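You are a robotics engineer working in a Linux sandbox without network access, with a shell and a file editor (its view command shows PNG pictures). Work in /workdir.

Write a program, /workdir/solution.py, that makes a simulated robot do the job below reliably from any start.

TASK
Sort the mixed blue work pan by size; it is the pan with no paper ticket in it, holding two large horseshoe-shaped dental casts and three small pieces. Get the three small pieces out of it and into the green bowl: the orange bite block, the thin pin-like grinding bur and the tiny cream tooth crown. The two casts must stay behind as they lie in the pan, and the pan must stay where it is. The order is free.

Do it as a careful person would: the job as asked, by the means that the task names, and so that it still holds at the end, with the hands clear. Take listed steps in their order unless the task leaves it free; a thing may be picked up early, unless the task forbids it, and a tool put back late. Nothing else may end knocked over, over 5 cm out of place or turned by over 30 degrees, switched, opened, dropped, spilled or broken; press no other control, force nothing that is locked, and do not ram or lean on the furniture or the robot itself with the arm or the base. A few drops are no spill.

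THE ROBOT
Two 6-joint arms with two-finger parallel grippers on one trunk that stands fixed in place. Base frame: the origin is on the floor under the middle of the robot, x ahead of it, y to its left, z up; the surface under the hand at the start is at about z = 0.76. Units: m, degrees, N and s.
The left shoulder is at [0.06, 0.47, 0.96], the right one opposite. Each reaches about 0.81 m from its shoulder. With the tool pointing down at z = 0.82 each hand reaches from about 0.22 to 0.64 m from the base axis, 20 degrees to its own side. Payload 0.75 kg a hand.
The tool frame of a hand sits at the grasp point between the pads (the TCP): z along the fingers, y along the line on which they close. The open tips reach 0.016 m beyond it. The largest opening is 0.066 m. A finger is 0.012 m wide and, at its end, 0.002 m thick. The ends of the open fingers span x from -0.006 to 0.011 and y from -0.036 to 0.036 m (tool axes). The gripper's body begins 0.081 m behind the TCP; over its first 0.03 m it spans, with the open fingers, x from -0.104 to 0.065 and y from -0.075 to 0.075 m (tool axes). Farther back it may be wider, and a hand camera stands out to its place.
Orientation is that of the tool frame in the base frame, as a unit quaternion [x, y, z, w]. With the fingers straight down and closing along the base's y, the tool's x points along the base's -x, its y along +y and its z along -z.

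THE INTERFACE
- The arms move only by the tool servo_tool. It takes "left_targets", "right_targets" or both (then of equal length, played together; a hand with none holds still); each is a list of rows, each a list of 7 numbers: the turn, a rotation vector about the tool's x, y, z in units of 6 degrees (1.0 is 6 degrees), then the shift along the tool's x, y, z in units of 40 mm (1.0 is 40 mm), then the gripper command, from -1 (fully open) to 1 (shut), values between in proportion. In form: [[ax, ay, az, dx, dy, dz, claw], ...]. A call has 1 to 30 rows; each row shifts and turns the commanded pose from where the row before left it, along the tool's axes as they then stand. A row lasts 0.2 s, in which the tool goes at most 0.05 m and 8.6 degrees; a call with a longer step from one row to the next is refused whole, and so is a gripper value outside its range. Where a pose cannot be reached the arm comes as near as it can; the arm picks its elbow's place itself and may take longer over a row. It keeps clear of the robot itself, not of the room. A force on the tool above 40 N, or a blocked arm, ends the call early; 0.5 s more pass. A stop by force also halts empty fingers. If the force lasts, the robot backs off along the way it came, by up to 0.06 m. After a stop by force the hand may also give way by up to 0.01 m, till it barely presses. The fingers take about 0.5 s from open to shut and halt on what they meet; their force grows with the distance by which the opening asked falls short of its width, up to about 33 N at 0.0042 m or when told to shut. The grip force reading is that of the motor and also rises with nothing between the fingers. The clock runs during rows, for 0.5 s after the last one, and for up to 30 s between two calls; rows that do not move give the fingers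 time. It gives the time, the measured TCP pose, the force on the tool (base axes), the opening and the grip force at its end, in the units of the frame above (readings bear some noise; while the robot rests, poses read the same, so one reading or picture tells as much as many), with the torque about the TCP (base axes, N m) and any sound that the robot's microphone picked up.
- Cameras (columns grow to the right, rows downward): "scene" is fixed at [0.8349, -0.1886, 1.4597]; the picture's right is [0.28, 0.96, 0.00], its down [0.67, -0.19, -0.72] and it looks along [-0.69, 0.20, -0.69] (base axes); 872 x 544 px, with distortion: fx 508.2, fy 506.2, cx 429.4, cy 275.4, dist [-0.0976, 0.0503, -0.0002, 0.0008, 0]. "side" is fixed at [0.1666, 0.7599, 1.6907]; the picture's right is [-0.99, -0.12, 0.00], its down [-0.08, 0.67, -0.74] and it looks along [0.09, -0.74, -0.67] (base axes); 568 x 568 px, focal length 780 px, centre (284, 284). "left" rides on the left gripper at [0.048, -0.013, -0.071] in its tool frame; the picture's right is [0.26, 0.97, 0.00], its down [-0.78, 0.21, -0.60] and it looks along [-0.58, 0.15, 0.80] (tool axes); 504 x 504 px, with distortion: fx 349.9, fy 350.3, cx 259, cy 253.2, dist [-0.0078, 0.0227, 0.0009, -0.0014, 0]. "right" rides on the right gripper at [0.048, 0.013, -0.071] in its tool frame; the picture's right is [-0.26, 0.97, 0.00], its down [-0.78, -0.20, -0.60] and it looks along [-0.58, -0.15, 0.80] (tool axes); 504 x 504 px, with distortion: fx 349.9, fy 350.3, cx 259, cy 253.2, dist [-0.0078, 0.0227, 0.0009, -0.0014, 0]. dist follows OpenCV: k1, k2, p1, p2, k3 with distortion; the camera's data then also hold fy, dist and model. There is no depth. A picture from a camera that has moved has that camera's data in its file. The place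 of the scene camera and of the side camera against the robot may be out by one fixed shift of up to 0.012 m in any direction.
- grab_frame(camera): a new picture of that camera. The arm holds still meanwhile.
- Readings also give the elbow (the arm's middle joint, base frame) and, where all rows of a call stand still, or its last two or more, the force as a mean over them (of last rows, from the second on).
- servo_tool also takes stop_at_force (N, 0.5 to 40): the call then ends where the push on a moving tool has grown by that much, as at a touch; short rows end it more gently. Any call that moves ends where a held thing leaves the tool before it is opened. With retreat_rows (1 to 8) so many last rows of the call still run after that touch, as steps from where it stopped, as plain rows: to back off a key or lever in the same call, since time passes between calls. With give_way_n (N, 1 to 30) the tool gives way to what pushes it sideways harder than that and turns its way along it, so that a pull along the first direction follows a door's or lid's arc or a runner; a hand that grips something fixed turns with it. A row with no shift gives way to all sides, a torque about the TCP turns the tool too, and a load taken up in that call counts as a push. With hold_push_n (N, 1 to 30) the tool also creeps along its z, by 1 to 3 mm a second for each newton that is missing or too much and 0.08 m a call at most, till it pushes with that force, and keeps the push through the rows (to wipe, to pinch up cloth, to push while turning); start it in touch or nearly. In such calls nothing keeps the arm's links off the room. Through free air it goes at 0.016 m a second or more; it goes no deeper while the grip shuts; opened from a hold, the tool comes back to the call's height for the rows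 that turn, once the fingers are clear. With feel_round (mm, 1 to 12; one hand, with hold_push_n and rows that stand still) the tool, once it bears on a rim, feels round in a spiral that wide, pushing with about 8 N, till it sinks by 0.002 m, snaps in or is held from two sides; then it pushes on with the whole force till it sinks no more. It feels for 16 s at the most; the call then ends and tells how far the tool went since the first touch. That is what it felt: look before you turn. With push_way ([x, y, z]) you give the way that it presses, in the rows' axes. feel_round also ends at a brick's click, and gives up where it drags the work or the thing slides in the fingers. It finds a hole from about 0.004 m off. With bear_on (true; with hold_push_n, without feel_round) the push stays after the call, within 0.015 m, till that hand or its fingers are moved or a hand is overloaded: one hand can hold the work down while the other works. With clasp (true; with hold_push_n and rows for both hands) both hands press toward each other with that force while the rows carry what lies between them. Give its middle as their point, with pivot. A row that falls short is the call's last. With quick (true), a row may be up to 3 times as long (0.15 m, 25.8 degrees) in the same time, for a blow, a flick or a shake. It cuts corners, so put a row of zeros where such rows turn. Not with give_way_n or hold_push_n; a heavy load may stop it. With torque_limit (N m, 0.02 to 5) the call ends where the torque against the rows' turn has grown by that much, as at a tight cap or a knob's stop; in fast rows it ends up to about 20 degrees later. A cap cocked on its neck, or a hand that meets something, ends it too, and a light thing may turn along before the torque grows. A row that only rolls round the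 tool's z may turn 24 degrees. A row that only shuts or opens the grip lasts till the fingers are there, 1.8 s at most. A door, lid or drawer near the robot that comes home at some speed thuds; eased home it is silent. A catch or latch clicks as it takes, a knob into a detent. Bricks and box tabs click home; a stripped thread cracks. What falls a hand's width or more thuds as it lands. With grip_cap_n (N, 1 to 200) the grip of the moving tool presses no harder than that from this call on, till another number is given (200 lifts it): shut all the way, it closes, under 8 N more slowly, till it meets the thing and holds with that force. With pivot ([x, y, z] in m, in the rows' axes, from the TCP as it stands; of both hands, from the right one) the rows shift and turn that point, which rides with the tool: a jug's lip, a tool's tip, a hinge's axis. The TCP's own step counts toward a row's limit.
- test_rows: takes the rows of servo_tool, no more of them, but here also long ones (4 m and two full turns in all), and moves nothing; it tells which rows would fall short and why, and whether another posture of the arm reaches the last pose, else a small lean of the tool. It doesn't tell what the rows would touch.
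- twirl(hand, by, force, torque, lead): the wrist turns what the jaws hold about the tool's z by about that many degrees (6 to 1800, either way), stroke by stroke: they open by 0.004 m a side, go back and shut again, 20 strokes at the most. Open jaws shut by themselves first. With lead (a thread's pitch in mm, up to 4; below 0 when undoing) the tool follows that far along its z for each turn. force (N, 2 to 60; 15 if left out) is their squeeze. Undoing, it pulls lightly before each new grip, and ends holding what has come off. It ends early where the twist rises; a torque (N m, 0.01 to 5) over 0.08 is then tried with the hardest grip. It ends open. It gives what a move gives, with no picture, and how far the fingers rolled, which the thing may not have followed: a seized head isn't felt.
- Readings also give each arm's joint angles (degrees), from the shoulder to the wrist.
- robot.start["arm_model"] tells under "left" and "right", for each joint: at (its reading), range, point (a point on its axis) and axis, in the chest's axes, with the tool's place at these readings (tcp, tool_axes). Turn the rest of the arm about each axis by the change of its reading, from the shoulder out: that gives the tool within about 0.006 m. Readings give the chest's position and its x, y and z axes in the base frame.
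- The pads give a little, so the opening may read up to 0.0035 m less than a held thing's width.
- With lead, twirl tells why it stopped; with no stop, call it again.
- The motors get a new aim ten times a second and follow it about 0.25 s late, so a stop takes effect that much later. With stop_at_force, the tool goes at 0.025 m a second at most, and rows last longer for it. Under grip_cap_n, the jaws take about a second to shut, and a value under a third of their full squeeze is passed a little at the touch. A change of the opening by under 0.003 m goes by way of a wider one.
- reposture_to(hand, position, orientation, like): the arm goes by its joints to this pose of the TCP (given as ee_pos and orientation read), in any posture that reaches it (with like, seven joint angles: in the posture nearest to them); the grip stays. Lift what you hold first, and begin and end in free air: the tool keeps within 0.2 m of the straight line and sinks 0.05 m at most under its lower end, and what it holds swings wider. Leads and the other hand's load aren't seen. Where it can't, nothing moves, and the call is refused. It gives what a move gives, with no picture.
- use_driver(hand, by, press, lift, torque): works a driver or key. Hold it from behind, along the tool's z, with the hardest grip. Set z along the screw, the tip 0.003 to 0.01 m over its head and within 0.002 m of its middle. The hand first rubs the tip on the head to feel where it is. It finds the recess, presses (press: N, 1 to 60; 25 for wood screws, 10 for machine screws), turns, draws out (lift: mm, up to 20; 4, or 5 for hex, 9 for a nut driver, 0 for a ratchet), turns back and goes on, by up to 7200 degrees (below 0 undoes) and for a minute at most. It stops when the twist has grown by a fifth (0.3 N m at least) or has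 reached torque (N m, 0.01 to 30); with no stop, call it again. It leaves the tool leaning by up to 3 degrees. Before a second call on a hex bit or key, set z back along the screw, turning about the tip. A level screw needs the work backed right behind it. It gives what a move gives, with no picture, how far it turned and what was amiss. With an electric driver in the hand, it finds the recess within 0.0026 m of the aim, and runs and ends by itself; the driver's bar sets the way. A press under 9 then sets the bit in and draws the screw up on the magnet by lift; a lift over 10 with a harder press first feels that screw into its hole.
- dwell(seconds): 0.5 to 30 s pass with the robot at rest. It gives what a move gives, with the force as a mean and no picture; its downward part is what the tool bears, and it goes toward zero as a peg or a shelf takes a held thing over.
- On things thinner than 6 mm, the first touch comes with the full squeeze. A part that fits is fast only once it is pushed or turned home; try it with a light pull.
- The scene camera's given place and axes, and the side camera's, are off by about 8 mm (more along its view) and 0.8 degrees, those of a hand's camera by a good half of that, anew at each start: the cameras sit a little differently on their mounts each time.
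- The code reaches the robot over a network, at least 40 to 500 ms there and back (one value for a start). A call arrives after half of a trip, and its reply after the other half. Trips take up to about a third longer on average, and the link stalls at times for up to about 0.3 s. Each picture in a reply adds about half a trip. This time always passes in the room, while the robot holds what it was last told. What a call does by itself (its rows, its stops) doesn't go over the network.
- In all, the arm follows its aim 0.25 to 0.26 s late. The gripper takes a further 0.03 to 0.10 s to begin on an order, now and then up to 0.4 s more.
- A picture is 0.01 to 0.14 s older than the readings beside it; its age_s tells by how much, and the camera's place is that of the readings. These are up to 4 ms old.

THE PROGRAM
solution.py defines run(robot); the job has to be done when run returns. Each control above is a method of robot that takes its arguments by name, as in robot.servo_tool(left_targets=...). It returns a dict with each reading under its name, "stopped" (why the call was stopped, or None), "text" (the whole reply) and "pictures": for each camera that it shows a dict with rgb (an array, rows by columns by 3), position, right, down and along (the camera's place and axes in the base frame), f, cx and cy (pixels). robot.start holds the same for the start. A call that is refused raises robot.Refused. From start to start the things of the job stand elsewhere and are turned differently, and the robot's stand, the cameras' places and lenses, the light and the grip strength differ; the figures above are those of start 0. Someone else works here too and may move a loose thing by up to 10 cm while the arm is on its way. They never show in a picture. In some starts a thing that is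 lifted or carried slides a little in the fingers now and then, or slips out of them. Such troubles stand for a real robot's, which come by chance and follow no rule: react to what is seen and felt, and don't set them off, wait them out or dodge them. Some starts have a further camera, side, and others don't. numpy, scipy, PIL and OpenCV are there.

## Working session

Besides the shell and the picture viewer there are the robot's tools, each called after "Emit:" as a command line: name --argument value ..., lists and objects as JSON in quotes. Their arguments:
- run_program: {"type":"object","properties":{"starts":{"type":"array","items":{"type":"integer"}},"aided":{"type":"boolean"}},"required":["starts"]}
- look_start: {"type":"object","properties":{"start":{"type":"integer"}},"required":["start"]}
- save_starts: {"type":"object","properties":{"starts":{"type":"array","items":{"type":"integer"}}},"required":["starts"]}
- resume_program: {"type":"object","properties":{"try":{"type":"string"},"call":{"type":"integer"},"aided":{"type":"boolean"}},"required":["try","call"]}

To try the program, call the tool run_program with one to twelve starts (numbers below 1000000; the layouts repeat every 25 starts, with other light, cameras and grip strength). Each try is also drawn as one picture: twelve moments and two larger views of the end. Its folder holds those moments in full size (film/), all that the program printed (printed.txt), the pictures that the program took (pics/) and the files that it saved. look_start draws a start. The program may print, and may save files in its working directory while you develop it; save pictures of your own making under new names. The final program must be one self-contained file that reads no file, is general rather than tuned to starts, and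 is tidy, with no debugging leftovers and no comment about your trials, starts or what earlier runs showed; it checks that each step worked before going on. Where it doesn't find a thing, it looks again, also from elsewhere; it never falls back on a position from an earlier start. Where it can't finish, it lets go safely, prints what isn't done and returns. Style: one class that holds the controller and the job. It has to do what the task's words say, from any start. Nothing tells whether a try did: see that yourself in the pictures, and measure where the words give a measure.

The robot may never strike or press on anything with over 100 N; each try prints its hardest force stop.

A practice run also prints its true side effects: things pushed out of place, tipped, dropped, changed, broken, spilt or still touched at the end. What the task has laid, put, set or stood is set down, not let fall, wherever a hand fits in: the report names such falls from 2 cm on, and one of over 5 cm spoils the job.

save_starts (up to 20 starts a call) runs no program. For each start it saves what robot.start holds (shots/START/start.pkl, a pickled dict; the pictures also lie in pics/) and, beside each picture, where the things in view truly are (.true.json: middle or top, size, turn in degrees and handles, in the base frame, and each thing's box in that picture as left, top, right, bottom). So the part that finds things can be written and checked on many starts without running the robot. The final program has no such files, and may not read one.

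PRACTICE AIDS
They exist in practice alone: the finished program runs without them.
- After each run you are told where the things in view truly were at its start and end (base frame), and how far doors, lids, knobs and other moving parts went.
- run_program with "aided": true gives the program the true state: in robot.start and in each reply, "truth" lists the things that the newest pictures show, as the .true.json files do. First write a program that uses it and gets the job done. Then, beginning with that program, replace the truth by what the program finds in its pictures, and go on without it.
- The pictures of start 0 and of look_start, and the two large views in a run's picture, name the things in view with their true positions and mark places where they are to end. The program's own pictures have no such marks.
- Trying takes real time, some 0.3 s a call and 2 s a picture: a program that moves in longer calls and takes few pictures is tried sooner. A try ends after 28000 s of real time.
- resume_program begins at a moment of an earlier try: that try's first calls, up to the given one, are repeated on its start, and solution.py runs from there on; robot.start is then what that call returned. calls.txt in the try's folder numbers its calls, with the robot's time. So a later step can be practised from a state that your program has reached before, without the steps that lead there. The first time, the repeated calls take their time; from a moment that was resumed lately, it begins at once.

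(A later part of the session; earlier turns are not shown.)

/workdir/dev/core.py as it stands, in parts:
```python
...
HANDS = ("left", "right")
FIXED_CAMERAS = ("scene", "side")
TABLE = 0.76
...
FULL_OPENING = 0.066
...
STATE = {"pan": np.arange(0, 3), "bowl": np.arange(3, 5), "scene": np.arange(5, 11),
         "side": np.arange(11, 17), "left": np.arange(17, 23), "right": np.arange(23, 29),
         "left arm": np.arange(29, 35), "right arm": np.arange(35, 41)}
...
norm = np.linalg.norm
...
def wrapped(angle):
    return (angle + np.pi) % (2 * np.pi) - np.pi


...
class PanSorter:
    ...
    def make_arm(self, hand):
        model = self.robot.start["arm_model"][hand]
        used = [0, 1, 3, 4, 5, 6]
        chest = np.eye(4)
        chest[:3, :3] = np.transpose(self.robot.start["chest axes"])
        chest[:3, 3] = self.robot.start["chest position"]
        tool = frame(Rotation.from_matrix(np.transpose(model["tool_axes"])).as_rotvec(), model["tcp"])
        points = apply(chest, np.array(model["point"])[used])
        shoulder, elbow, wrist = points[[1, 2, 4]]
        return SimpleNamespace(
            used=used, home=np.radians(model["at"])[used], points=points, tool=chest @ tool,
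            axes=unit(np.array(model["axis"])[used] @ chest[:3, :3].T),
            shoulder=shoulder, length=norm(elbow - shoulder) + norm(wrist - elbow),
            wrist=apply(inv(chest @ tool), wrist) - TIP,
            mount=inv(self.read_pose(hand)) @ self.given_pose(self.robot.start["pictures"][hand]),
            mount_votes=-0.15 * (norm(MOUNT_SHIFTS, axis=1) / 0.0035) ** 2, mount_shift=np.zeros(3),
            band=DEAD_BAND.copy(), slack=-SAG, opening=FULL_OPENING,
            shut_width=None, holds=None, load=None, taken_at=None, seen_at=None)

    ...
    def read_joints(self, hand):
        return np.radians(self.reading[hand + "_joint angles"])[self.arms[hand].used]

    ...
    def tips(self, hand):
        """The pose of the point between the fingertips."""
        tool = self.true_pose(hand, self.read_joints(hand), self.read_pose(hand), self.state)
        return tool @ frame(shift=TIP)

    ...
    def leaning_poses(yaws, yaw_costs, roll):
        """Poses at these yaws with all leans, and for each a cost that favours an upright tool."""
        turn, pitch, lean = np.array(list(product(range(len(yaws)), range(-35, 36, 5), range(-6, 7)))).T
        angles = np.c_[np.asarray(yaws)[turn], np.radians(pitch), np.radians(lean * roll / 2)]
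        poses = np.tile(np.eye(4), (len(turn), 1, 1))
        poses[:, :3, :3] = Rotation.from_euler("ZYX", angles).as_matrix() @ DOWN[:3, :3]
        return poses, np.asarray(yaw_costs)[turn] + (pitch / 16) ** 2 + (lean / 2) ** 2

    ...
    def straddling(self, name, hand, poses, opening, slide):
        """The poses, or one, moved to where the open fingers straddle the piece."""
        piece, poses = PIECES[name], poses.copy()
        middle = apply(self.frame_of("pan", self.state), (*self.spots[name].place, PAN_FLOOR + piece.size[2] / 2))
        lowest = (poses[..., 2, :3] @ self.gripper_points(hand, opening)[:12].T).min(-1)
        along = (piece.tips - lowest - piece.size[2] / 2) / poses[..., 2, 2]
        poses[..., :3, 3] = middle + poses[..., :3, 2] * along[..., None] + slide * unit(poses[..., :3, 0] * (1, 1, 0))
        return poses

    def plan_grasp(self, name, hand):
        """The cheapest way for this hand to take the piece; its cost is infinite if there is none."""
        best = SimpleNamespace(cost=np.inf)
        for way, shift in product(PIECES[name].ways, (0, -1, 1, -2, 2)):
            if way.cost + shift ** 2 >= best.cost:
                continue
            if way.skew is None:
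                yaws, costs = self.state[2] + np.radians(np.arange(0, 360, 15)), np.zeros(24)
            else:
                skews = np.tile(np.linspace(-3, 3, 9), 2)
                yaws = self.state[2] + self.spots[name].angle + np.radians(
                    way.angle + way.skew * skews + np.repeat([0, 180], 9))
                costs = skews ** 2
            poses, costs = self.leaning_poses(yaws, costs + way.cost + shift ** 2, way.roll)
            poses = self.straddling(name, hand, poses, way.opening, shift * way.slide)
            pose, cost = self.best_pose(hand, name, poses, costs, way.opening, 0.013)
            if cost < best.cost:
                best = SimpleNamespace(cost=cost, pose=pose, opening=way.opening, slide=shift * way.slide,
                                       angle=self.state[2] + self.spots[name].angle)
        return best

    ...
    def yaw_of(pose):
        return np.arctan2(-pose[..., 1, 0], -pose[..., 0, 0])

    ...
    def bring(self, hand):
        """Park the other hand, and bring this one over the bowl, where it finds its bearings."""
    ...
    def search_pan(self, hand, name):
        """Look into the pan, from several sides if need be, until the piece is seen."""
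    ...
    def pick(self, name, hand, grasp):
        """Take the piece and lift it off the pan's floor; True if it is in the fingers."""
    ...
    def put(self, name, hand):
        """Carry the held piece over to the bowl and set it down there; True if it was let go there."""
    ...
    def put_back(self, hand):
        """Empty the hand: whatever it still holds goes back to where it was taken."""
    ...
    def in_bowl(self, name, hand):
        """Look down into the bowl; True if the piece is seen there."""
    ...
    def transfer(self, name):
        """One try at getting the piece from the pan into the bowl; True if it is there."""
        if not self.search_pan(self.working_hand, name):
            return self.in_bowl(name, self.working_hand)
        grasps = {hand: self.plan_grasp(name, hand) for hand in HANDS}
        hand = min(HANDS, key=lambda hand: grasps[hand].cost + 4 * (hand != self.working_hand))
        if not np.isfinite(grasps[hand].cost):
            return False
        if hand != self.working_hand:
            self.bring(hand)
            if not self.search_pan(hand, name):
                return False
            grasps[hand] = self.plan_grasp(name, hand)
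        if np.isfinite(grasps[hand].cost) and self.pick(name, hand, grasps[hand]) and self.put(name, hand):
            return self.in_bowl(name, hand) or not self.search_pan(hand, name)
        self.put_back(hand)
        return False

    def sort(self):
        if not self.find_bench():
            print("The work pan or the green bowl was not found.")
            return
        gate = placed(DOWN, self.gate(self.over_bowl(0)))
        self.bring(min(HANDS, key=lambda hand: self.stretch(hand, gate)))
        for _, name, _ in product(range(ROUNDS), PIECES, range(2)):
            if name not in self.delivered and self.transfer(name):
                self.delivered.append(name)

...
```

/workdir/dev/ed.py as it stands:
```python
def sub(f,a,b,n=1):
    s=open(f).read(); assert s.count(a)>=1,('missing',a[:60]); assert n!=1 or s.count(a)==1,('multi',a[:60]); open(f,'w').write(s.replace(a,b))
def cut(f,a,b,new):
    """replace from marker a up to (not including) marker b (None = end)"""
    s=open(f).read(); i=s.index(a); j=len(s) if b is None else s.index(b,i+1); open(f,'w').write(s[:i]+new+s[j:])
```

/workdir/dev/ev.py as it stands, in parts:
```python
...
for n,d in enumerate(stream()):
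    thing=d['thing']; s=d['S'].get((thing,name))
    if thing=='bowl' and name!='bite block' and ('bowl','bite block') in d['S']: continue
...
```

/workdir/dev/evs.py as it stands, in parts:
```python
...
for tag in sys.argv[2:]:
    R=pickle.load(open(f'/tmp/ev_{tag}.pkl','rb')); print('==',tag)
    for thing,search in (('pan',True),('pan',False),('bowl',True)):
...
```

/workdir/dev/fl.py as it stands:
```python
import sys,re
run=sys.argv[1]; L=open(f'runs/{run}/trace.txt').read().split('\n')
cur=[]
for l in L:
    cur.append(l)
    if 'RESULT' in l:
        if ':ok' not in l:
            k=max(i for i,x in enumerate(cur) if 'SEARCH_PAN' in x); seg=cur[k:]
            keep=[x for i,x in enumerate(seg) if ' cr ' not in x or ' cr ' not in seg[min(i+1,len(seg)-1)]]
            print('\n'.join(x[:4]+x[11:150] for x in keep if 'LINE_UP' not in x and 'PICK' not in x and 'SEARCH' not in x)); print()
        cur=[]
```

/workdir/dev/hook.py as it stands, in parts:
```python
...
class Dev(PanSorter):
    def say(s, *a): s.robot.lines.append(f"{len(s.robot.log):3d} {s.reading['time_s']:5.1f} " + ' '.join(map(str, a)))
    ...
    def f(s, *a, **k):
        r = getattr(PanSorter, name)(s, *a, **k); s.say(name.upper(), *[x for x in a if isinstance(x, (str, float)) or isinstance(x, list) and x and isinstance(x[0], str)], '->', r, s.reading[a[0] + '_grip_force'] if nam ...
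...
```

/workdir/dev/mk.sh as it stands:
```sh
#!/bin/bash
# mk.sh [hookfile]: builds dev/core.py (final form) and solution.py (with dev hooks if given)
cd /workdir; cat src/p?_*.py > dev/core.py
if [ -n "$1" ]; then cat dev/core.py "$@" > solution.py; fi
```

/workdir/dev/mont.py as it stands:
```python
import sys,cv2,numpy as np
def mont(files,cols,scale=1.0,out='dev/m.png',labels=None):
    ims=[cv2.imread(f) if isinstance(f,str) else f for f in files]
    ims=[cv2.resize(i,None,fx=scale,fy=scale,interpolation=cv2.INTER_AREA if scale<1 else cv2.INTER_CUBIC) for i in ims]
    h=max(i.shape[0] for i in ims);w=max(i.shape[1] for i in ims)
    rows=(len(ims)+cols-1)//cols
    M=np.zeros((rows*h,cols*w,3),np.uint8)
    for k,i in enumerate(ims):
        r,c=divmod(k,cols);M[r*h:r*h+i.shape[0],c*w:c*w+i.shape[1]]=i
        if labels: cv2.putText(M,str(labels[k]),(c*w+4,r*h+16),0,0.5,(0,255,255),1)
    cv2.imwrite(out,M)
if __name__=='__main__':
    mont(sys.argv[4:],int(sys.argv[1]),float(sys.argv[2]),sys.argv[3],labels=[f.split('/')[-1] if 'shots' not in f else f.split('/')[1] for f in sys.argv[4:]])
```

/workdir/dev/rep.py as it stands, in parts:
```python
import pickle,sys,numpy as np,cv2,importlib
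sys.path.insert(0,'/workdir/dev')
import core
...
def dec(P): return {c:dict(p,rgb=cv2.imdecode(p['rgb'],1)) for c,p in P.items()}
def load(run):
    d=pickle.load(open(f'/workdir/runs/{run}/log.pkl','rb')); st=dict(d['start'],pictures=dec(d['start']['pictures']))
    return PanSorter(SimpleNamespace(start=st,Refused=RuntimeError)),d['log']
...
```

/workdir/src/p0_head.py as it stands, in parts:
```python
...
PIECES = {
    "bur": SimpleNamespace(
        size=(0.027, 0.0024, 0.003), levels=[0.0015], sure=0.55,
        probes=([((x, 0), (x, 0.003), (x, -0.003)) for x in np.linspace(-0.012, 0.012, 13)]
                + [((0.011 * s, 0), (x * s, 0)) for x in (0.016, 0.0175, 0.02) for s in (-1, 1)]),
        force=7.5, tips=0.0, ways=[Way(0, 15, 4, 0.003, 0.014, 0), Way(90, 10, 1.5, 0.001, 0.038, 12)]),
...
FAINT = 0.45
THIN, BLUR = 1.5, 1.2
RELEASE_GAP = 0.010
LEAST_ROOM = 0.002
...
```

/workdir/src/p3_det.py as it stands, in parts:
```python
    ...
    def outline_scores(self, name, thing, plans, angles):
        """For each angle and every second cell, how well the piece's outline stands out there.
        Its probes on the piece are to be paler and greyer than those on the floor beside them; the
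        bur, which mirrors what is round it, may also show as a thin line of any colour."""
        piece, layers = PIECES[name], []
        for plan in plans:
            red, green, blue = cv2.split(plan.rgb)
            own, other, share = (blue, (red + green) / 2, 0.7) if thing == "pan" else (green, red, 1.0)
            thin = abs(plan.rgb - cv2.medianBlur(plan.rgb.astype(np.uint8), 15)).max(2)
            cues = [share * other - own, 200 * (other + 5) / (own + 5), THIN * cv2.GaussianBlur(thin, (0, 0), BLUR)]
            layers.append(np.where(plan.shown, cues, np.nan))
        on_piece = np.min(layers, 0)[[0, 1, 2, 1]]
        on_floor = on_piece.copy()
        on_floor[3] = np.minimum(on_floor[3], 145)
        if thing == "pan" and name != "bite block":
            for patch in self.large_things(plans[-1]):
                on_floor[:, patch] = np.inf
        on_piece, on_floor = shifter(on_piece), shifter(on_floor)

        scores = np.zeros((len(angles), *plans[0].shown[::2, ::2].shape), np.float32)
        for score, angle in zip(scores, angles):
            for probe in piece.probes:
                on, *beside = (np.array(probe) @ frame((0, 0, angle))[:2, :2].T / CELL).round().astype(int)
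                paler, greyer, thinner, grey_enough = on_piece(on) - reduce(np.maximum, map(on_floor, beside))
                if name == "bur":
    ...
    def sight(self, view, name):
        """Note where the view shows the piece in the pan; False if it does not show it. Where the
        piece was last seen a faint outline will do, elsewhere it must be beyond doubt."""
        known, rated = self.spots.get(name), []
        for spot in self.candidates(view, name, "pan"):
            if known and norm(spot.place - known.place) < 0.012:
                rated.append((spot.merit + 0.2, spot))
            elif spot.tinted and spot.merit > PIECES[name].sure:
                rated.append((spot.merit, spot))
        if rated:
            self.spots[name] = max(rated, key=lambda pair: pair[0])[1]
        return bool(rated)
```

```bash
cd /workdir; export OMP_NUM_THREADS=1; python3 - <<'E'
import sys; sys.path.insert(0,'/workdir/dev')
from ed import *
sub('dev/ev.py',"    thing=d['thing']; s=","    if n%2!=int(tag[-1]): continue\n    thing=d['thing']; s=")
sub('dev/evs.py',"R=pickle.load(open(f'/tmp/ev_{tag}.pkl','rb'));","R=sum((pickle.load(open(f,'rb')) for f in __import__('glob').glob(f'/tmp/ev_{tag}.pkl')+__import__('glob').glob(f'/tmp/ev_{tag}[01].pkl')),[]);")
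E
(python3 dev/ev.py bur new0 & python3 dev/ev.py bur new1; wait); python3 dev/evs.py bur old new
```

```text
n 241 time 1.85
n 249 time 1.87
== old
pan search 170 missed 19 sure&tinted 138 merit pct [0.   0.   0.   0.76] ang>8: 20 false [0.5  0.46 0.46 0.45]
pan track 238 missed 16 sure&tinted 169 merit pct [0.   0.   0.53 0.81] ang>8: 26 false [0.54 0.53 0.53 0.52 0.51 0.5 ]
bowl search 12 missed 0 sure&tinted 11 merit pct [0.52 0.57 0.64 0.7 ] ang>8: 0 false []
== new
pan search 170 missed 7 sure&tinted 155 merit pct [0.   0.53 0.76 0.85] ang>8: 23 false [0.54 0.53 0.53 0.52 0.51 0.5 ]
pan track 238 missed 3 sure&tinted 180 merit pct [0.6  0.66 0.73 0.85] ang>8: 30 false [0.59 0.58 0.56 0.56 0.55 0.55]
bowl search 12 missed 0 sure&tinted 12 merit pct [0.73 0.77 0.82 0.85] ang>8: 1 false [0.63 0.52 0.51 0.5  0.5  0.5 ]
['14s28#231 z105', '14s28#265 z107', '14s28#269 z105', '14s28#267 z101', '14s28#271 z103', '14s28#391 z106', '06s5#156 z106', '14s28#281 z47', '14s28#279 z101', '14s28#288 z27', '14s32#210 z106', '14s32#341 z103']
['11s8#93 z74', '14s29#356 z40', '12s13#232 z43', '14s32#389 z39', '12s13#313 z45', '12s13#16 z46', '14s28#14 z102', '14s32#481 z105']
```

View /workdir/dev/m1.png

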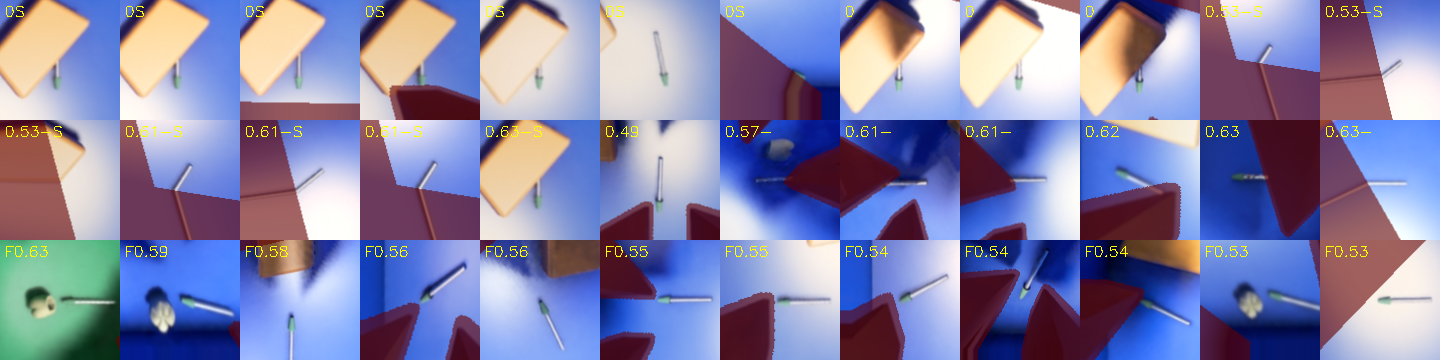

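```bash
cd /workdir; export OMP_NUM_THREADS=1; python3 - <<'E'
import sys; sys.path.insert(0,'/workdir/dev')
from ed import *
D='/workdir/src/p3_det.py'; H='/workdir/src/p0_head.py'
sub(D,'THIN * cv2.GaussianBlur(thin, (0, 0), BLUR)]','1.5 * cv2.GaussianBlur(thin, (0, 0), 1.2)]')
sub(H,'THIN, BLUR = 1.5, 1.2\n','')
sub(D,'on_floor[:, patch] = np.inf','on_floor[3, patch] = np.inf')
sub(H,'levels=[0.0015], sure=0.55','levels=[0.0015], sure=0.65')
sub(D,'''                rated.append((spot.merit + 0.2, spot))''','''                spot.angle = spot.angle if spot.merit > PIECES[name].sure else known.angle
                rated.append((spot.merit + 0.2, spot))''')
E
dev/mk.sh; python3 dev/fl.py 014_start32; python3 dev/fl.py 014_start29; grep -n STOP runs/014_start32/trace.txt
```

```text
246  plan crown right 0.025 0.0 [-31.0 -30.0   6.0] cost 8.1 room 7 st 0.675
247  mv r pick/line_up/fly_to/go z104.8 err [-0.2 -1.9 -0.2] rot0.2 F [ 2  0  3] w 0.0247
248  look {'pan': (13, 13), 'bowl': (0, 0)}
248  sight crown True [  60.4  125.8] m0.84 err [ 1.0  1.7]
249  mv r pick/line_up/go z40.8 err [-1.4 -2.0 -3.0] rot0.6 F [-10  -6   3] w 0.0247
250  look {'pan': (8, 8), 'bowl': (0, 0)}
250  sight crown True [  61.9  124.9] m0.80 err [ 2.4  0.8]
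251  mv r pick/line_up/go z39.0 err [-0.5 -0.4 -1.3] rot0.6 F [-11  -6   5] w 0.0247
256  cr r z26.9 ask [-0.1 -0.1 -1.2] got [ 0.0 -0.1 -0.7] F [-3 -2  5] w 0.0247
256 OWER right -> False 
257  look {'pan': (7, 7), 'bowl': (0, 0)}
257  sight crown True [  60.3  124.4] m0.82 err [ 0.9  0.3]
263  cr r z9.3 ask [ 0.4 -0.2 -1.3] got [ 0.1  0.2 -1.3] F [-6 -3  5] w 0.0247
263 OWER right 0.0 -> False 
264 RIP right -> 0.0002 20.9
265 RIP right 0.025 -> 0.0251 0.0
265 ESULT cr0rc8(60,126):F@246 pan5

385  plan bur right 0.014 0.006 [ 59.0 -35.0   4.0] cost 24.6 room 2 st 0.497
386  mv r pick/line_up/fly_to/go z104.9 err [ 0.7 -0.2 -0.1] rot0.4 F [ 1  2  4] w 0.0139
387  look {'pan': (27, 27), 'bowl': (0, 0)}
387  sight bur True [-45.9  60.5] m0.74 err [-0.6  0.5]
388  mv r pick/line_up/go z39.3 err [ 0.8  0.8  0.2] rot0.3 F [ 3 -1  5] w 0.0139
389  look {'pan': (13, 13), 'bowl': (0, 0)}
389  sight bur True [-44.4  60.5] m0.75 err [ 0.8  0.5]
390  mv r pick/line_up/go z30.2 err [-0.5 -0.3 -0.2] rot0.2 F [-9 -4  5] w 0.0139
397  cr r z16.3 ask [-0.0 -0.2 -1.2] got [-0.9 -0.5 -1.2] F [-4 -1  4] w 0.0139
397 OWER right -> False 
398  look {'pan': (10, 10), 'bowl': (0, 0)}
398  sight bur True [-43.4  60.8] m0.68 err [ 1.8  0.8]
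403  cr r z9.7 ask [-0.5  0.1 -1.5] got [ 0.3  0.3 -0.3] F [-5 -1  9] w 0.0139
403 OWER right 0.008 -> True 
404 RIP right 7.5 -> 0.0001 4.2
405 RIP right 0.014 -> 0.0135 0.0
405 ESULT bu0rc25(-46,60):F@385

408  plan bite block right 0.037 0.0 [ 11.0 -30.0  -6.0] cost 17.1 room 2 st 0.452
409  mv r pick/line_up/fly_to/go z106.7 err [ 0.6 -1.1  1.7] rot0.3 F [11  8 -3] w 0.0371
410  look {'pan': (34, 34), 'bowl': (0, 0)}
410  sight bite block True [45.7 -1.3] m0.65 err [-0.3 -1.6]
411  mv r pick/line_up/go z45.7 err [ 0.2  0.7  0.9] rot0.2 F [ 1  2  3] w 0.0371
412  look {'pan': (29, 29), 'bowl': (0, 0)}
412  sight bite block True [45.8 -0.8] m0.90 err [-0.2 -1.0]
413   mv r pick/line_up/go z43.1 err [-0.9  0.1 -0.2] rot0.2 F [-10  -3   5] w 0.0371
420   cr r z30.0 ask [ 0.0  0.0 -0.8] got [ 0.5  0.2 -0.1] F [-4 -3  4] w 0.0371
420 LOWER right -> False 
421   look {'pan': (31, 31), 'bowl': (0, 0)}
421   sight bite block True [46.0 -0.2] m0.90 err [-0.0 -0.5]
432   cr r z12.0 ask [-0.0 -0.0 -1.5] got [ 0.4  0.5 -0.4] F [-8 -4 14] w 0.0367
432 LOWER right 0.0 -> True 
433 GRIP right -> 0.0235 15.4
434   mv r pick/go z46.8 err [-0.7 -1.3  1.2] rot1.5 F [12  4 -6] w 0.0002
434 RESULT bi0rc17(46,2):F@408

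481   plan bur right 0.014 0.0 [-67.0  10.0   0.0] cost 8.8 room 4 st 0.659
482   mv r pick/line_up/fly_to/go z104.4 err [-0.5  0.5 -0.6] rot0.3 F [15  6 -2] w 0.0138
483   look {'pan': (15, 15), 'bowl': (0, 0)}
483   sight bur True [-49.0  57.9] m0.65 err [ 0.4  0.4]
484   mv r pick/line_up/go z45.5 err [ 0.3  0.4  2.2] rot0.3 F [-10  -5   3] w 0.0138
485   look {'pan': (6, 6), 'bowl': (0, 0)}
485   sight bur True [-47.9  56.8] m0.89 err [ 1.5 -0.7]
491   cr r z14.0 ask [-0.3 -0.1 -0.8] got [-0.5 -0.2 -0.7] F [-2 -1  5] w 0.0138
491 LOWER right -> False 
492   look {'pan': (0, 0), 'bowl': (0, 0)}
492   sight bur True [-47.5  56.4] m0.85 err [ 1.9 -1.1]
496   cr r z7.2 ask [-0.0 -0.0 -1.5] got [ 0.1 -0.0 -0.1] F [-8 -5  9] w 0.0137
496 LOWER right 0.008 -> True 
497 STOP stopped in row 1 (right hand): the force on the tool passed its limit at 40 N (the readings are from after the stop); the commanded po
497 GRIP right 7.5 -> 0.0014 0.0
498 GRIP right 0.014 -> 0.0146 0.1
498 RESULT bu0rc9(-51,59):F@481

213  plan bite block left 0.046 0.0 [-133.0  -35.0   -4.0] cost 8.5 room 9 st 0.915
213  plan bite block right 0.063 0.003 [141.0 -35.0   1.0] cost 15.5 room 8 st 0.939
214  mv l pick/line_up/fly_to/go z106.7 err [ 0.7 -0.1  1.7] rot0.5 F [-20  17   0] w 0.046
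215  look {'pan': (60, 60), 'bowl': (0, 0)}
215  sight bite block True [-46.5  20.8] m0.53 err [-1.5  4.8]
215 ESULT bi0lc9(-45,17):F@213

774:497 1219.3 STOP stopped in row 1 (right hand): the force on the tool passed its limit at 40 N (the readings are from after the stop); the commanded pose is now the measured one
```

```bash
cd /workdir; export OMP_NUM_THREADS=1; python3 - <<'E'
import sys; sys.path.insert(0,'/workdir/dev')
from ed import *
H,K,E_,D,M,J=[f'/workdir/src/{n}.py' for n in('p0_head','p1_kin','p2_est','p3_det','p4_move','p5_job')]
sub(M,'''        along = (piece.tips - lowest - piece.size[2] / 2) / poses[..., 2, 2]''','''        along = (np.maximum(piece.tips, 0.2 * piece.tips - lowest) - piece.size[2] / 2) / poses[..., 2, 2]''')
sub(M,'''        """The cheapest way for this hand to take the piece; its cost is infinite if there is none."""''','''        """The cheapest way for this hand to take the piece; its cost is infinite if there is none.
        Each try that has failed makes grasps like it dearer."""''')
sub(M,'''            poses, costs = self.leaning_poses(yaws, costs + way.cost + shift ** 2, way.roll)''','''            for yaw in self.arms[hand].missed[name]:
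                costs += 3 * (abs(wrapped(yaws - yaw)) < 0.4)
            poses, costs = self.leaning_poses(yaws, costs + way.cost + shift ** 2, way.roll)''')
sub(K,'shut_width=None, holds=None, load=None, taken_at=None, seen_at=None)','''missed={name: [] for name in PIECES},
            shut_width=None, holds=None, load=None, taken_at=None, seen_at=None)''')
sub(K,'''opening=FULL_OPENING,
            missed''','''opening=FULL_OPENING, missed''')
cut(J,'''        grasps = {hand: self.plan_grasp(name, hand) for hand in HANDS}''','    def sort(self):','''        grasps = {hand: self.plan_grasp(name, hand) for hand in HANDS}
        hand = min(HANDS, key=lambda hand: grasps[hand].cost + 4 * (hand != self.working_hand))
        grasp = grasps[hand]
        if hand != self.working_hand:
            self.bring(hand)
            if not self.search_pan(hand, name):
                return False
            grasp = self.plan_grasp(name, hand)
        if not np.isfinite(grasp.cost):
            return False
        if self.pick(name, hand, grasp) and self.put(name, hand):
            return self.in_bowl(name, hand) or not self.search_pan(hand, name)
        self.put_back(hand)
        self.arms[hand].missed[name].append(self.yaw_of(grasp.pose))
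        return False

''')
E
dev/mk.sh; cat > dev/hook_move.py <<'E'

# ---- practice: pretend that the bowl or the pan was moved, by shifting the estimate just before a look from above ----
_look = Dev.look
def look(s, hand):
    st = [f.name for f in traceback.extract_stack()]; rng = s.__dict__.setdefault('mrng', np.random.default_rng(int(abs(s.robot.start['left_ee_pos'][0]) * 1e4)))
    high = s.tips(hand)[2, 3] > TABLE + .095
    if high and s.cast_distance is not None and rng.random() < .3 and s.__dict__.get('cool', 0) <= 0:
        thing = 'bowl' if 'put' in st else 'pan' if rng.random() < .7 else 'bowl'
        a = rng.uniform(0, 2 * np.pi); d = rng.uniform(.025, .1) * np.array([np.cos(a), np.sin(a)])
        s.state = s.state.copy(); old = s.state[STATE[thing][:2]].copy(); s.state[STATE[thing][:2]] += d; s.cool = 3
        v = _look(s, hand); s.say('FAKE', thing, d * 1e3, [n for n in st if n in ('put', 'line_up', 'search_pan', 'bring')], 'left', (s.state[STATE[thing][:2]] - old) * 1e3); return v
    s.cool = s.__dict__.get('cool', 0) - 1
    return _look(s, hand)
Dev.look = look
E
cat > dev/t_move.py <<'E'
# offline: shift the estimate before logged high looks, and see whether look() recovers (fixed cameras: the start's pictures are stale, so use logged survey pictures)
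import sys; sys.path.insert(0,'dev')
from rep import *
np.set_printoptions(precision=0,suppress=True)
rng=np.random.default_rng(0)
for run in sys.argv[1:]:
    j,log=load(run); fixed={}
    for e in log[:8]:
        if e['kw'].get('camera') in FIXED_CAMERAS: fixed[e['kw']['camera']]=dec(e['o']['pictures'])
    out=[]
    for i,e in enumerate(log):
        if 'after' not in e or 'bring' in e['stack']: continue
        h=e['kw']['camera']; j.reading=e['reading']; j.state=e['after'].copy()
        if j.tips(h)[2,3]<TABLE+.095: continue
        where=[n for n in e['stack'] if n in('put','line_up','search_pan')][-1]; thing='bowl' if where=='put' else 'pan'
        for k in range(2):
            j.state=e['after'].copy(); j.covariance=e['cov'].copy(); j.arms[h].seen_at=j.read_joints(h); j.arms[h].holds='x'
            pics=dict(fixed,**{h:dec(e['o']['pictures'])}); j.robot.grab_frame=lambda camera: dict(pictures=pics[camera])
            a=rng.uniform(0,2*np.pi); d=rng.uniform(.015,.1)*np.array([np.cos(a),np.sin(a)]); t0=j.tips(h)[:3,3]
            rel0=j.state[STATE[thing][:2]]-t0[:2]; j.state[STATE[thing][:2]]+=d
            v=j.look(h); t1=j.tips(h)[:3,3]; left=(j.state[STATE[thing][:2]]-t1[:2]-rel0)*1e3
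            if norm(left)>4 or abs(t1[2]-t0[2])>.003: print(run,i+1,where,'shift',d*1e3,'left',left,'tips',(t1-t0)*1e3,{k:(int(a),b) for k,(a,b) in v.support.items()})
            out.append(norm(left))
    print(run,len(out),'bad',sum(x>4 for x in out))
E
(python3 dev/t_move.py 013_start14 013_start16 > /tmp/a.txt 2>&1 & python3 dev/t_move.py 013_start15 013_start27 > /tmp/b.txt 2>&1; wait); cat /tmp/a.txt /tmp/b.txt
```

```text
013_start14 11 search_pan shift [-25. -29.] left [ -1. -29.] tips [-1. -0. -1.] {'pan': (26, 27), 'bowl': (0, 0)}
013_start14 14 line_up shift [ 36. -85.] left [  3. -86.] tips [1. 0. 1.] {'pan': (12, 25), 'bowl': (0, 0)}
013_start14 36 put shift [-91. -26.] left [-91. -26.] tips [-0.  0. -0.] {'pan': (3, 8), 'bowl': (0, 14)}
013_start14 50 search_pan shift [ 11. -14.] left [  2. -13.] tips [5. 0. 1.] {'pan': (27, 27), 'bowl': (0, 0)}
013_start14 50 search_pan shift [ -4. -30.] left [ -0. -27.] tips [-3. -2.  0.] {'pan': (26, 27), 'bowl': (0, 0)}
013_start14 52 line_up shift [ 40. -46.] left [  2. -47.] tips [ 1. -0.  1.] {'pan': (16, 18), 'bowl': (0, 0)}
013_start14 52 line_up shift [-16.  48.] left [-1. 49.] tips [-1.  0. -0.] {'pan': (11, 23), 'bowl': (0, 0)}
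013_start14 69 put shift [-33. -61.] left [-34. -62.] tips [-0.  0.  0.] {'pan': (29, 29), 'bowl': (1, 10)}
013_start14 84 search_pan shift [-36. -32.] left [ -0. -34.] tips [-1. -1.  0.] {'pan': (27, 28), 'bowl': (0, 0)}
013_start14 86 line_up shift [-18. -45.] left [-18. -11.] tips [ 0. -2.  3.] {'pan': (41, 55), 'bowl': (0, 0)}
013_start14 18 bad 10
013_start16 11 search_pan shift [-90.   8.] left [-0. 12.] tips [-5.  2. -0.] {'pan': (28, 29), 'bowl': (0, 0)}
013_start16 11 search_pan shift [ 42. -18.] left [-0. 12.] tips [-5.  2. -0.] {'pan': (28, 29), 'bowl': (0, 0)}
013_start16 14 line_up shift [-38. -18.] left [-38. -18.] tips [-0. -0. -0.] {'pan': (0, 7), 'bowl': (14, 14)}
013_start16 14 line_up shift [-36. -24.] left [-36. -24.] tips [-0. -0. -0.] {'pan': (0, 5), 'bowl': (14, 14)}
013_start16 38 put shift [-70.  57.] left [-70.  57.] tips [0. 0. 0.] {'pan': (0, 0), 'bowl': (0, 5)}
013_start16 38 put shift [10. 67.] left [10. 67.] tips [0. 0. 0.] {'pan': (0, 0), 'bowl': (0, 0)}
013_start16 51 search_pan shift [74. 43.] left [-1. 11.] tips [-4.  2.  0.] {'pan': (28, 29), 'bowl': (0, 0)}
013_start16 51 search_pan shift [  8. -34.] left [  3. -35.] tips [2. 1. 1.] {'pan': (27, 29), 'bowl': (0, 0)}
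013_start16 59 search_pan shift [ 14. -14.] left [ 10. -14.] tips [ 4. -1.  6.] {'pan': (41, 48), 'bowl': (0, 0)}
013_start16 61 line_up shift [-79.  25.] left [-1.  8.] tips [-2.  2. -0.] {'pan': (32, 33), 'bowl': (0, 0)}
013_start16 61 line_up shift [ 2. 19.] left [ 1. 19.] tips [1. 0. 1.] {'pan': (33, 40), 'bowl': (0, 0)}
013_start16 82 put shift [54. 35.] left [54. 35.] tips [-0.  0.  0.] {'pan': (11, 11), 'bowl': (0, 12)}
013_start16 96 search_pan shift [-22.  69.] left [ 1. 65.] tips [-1. -0.  0.] {'pan': (23, 43), 'bowl': (0, 0)}
013_start16 96 search_pan shift [30. 90.] left [ 3. 91.] tips [1. 0. 1.] {'pan': (20, 47), 'bowl': (0, 0)}
013_start16 103 search_pan shift [-16.  18.] left [ 0. 18.] tips [-0.  0.  0.] {'pan': (28, 29), 'bowl': (0, 0)}
013_start16 103 search_pan shift [-65. -68.] left [-0.  8.] tips [-3.  1.  0.] {'pan': (27, 29), 'bowl': (0, 0)}
013_start16 125 put shift [-73. -68.] left [-73. -68.] tips [0. 0. 0.] {'pan': (0, 0), 'bowl': (0, 7)}
013_start16 125 put shift [ 51. -17.] left [ 53. -17.] tips [-2.  0. -1.] {'pan': (0, 0), 'bowl': (1, 12)}
013_start16 22 bad 18
013_start15 11 search_pan shift [-25. -29.] left [ -0. -28.] tips [-1. -0. -0.] {'pan': (27, 27), 'bowl': (0, 0)}
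013_start15 11 search_pan shift [16.  4.] left [11.  3.] tips [6. 1. 7.] {'pan': (29, 29), 'bowl': (0, 0)}
013_start15 13 search_pan shift [ 36. -85.] left [  1. -71.] tips [ 1. -0.  0.] {'pan': (26, 38), 'bowl': (10, 10)}
013_start15 15 line_up shift [-91. -26.] left [-91. -26.] tips [-0. -0.  0.] {'pan': (0, 2), 'bowl': (18, 18)}
013_start15 15 line_up shift [  6. -14.] left [  4. -15.] tips [ 3. -1.  1.] {'pan': (6, 13), 'bowl': (18, 18)}
013_start15 50 search_pan shift [ 40. -46.] left [  2. -42.] tips [2. 1. 1.] {'pan': (27, 28), 'bowl': (0, 0)}
013_start15 50 search_pan shift [-16.  48.] left [-5. 51.] tips [-6. -3. -2.] {'pan': (25, 26), 'bowl': (0, 0)}
013_start15 52 line_up shift [25.  5.] left [1. 4.] tips [1. 0. 1.] {'pan': (19, 20), 'bowl': (0, 0)}
013_start15 52 line_up shift [-33. -61.] left [ -2. -62.] tips [-1. -0. -1.] {'pan': (18, 19), 'bowl': (0, 0)}
013_start15 68 put shift [-36. -32.] left [-35. -32.] tips [-0. -0.  0.] {'pan': (27, 27), 'bowl': (0, 11)}
013_start15 68 put shift [98. -2.] left [98. -2.] tips [-0. -0.  0.] {'pan': (27, 27), 'bowl': (0, 14)}
013_start15 84 search_pan shift [-28. -65.] left [ -0. -64.] tips [-1. -1.  0.] {'pan': (24, 29), 'bowl': (0, 0)}
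013_start15 84 search_pan shift [-18. -45.] left [  0. -39.] tips [-1. -1.  0.] {'pan': (26, 26), 'bowl': (0, 0)}
013_start15 107 put shift [-90.   8.] left [-90.   9.] tips [-0. -1.  1.] {'pan': (40, 40), 'bowl': (0, 10)}
013_start15 20 bad 14
013_start27 11 search_pan shift [-38. -18.] left [-26. -28.] tips [-0. -0.  0.] {'pan': (27, 28), 'bowl': (0, 0)}
013_start27 11 search_pan shift [-36. -24.] left [-30. -29.] tips [-9. -4. -1.] {'pan': (27, 28), 'bowl': (0, 0)}
013_start27 13 line_up shift [10. 67.] left [38. 41.] tips [-1.  0. -0.] {'pan': (19, 26), 'bowl': (0, 0)}
013_start27 33 put shift [74. 43.] left [74. 43.] tips [0. 0. 0.] {'pan': (0, 0), 'bowl': (0, 4)}
013_start27 48 search_pan shift [-14.  24.] left [5. 6.] tips [-1. -0.  0.] {'pan': (27, 29), 'bowl': (0, 0)}
013_start27 67 put shift [54. 35.] left [54. 35.] tips [-0.  0.  0.] {'pan': (5, 6), 'bowl': (0, 8)}
013_start27 101 put shift [-89.  35.] left [-89.  35.] tips [0. 0. 0.] {'pan': (1, 2), 'bowl': (0, 13)}
013_start27 18 bad 7
```

```bash
cd /workdir; for f in runs/01[0134]*/trace.txt runs/009*/trace.txt; do grep -A1 ' mv . put/go' $f | grep look | sed "s/.*'bowl': //; s/}//" | tr '\n' ' '; done; echo; for f in runs/01[34]*/trace.txt; do grep -A1 'line_up/fly_to/go' $f | grep look | sed "s/.*'pan': //; s/, 'bowl.*//" | tr '\n' ' '; done
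```

```text
(24, 24) (16, 23) (20, 20) (18, 19) (23, 23) (16, 16) (26, 26) (18, 18) (20, 21) (29, 29) (30, 30) (24, 32) (23, 23) (26, 26) (27, 27) (18, 20) (22, 22) (17, 23) (19, 22) (28, 28) (28, 28) (22, 23) (25, 25) (17, 24) (25, 26) (28, 28) (17, 23) (22, 24) (24, 26) (25, 25) (15, 18) (32, 32) (23, 24) (21, 23) (24, 26) (28, 28) (19, 25) (21, 21) (23, 23) (22, 28) (26, 26) (28, 28) (28, 34) (30, 30) (31, 31) 
(13, 13) (18, 19) (52, 53) (7, 10) (20, 21) (24, 25) (4, 4) (34, 35) (42, 42) (21, 22) (22, 23) (42, 42) (41, 41) (23, 23) (16, 16) (21, 23) (24, 24) (23, 24) (9, 10) (24, 24) (30, 33) (24, 24) (18, 18) (18, 18) (22, 22) (20, 21) (29, 29) (19, 19) (10, 11) (48, 49) (18, 20) (7, 7) (57, 58) (21, 22) (16, 17) (60, 60) (26, 28) (8, 8) (58, 59) (14, 14) (24, 24) (16, 21) (27, 28) (16, 17) (14, 20) (42, 44) (25, 26) (47, 48) (18, 19) (11, 12) (30, 30) (26, 26) (8, 8) (19, 19) (29, 29) (8, 10) (21, 21) (14, 17) (7, 7) (19, 22) (28, 28) (6, 6) (78, 78) (25, 25) (15, 15) (39, 39) (25, 25) (15, 15) (29, 30) (19, 20) (17, 17) (16, 16) (13, 13) (21, 21) (21, 21) (17, 17) (27, 27) (34, 34) (22, 22) (15, 15) (36, 36) (13, 14) (7, 7) 
```

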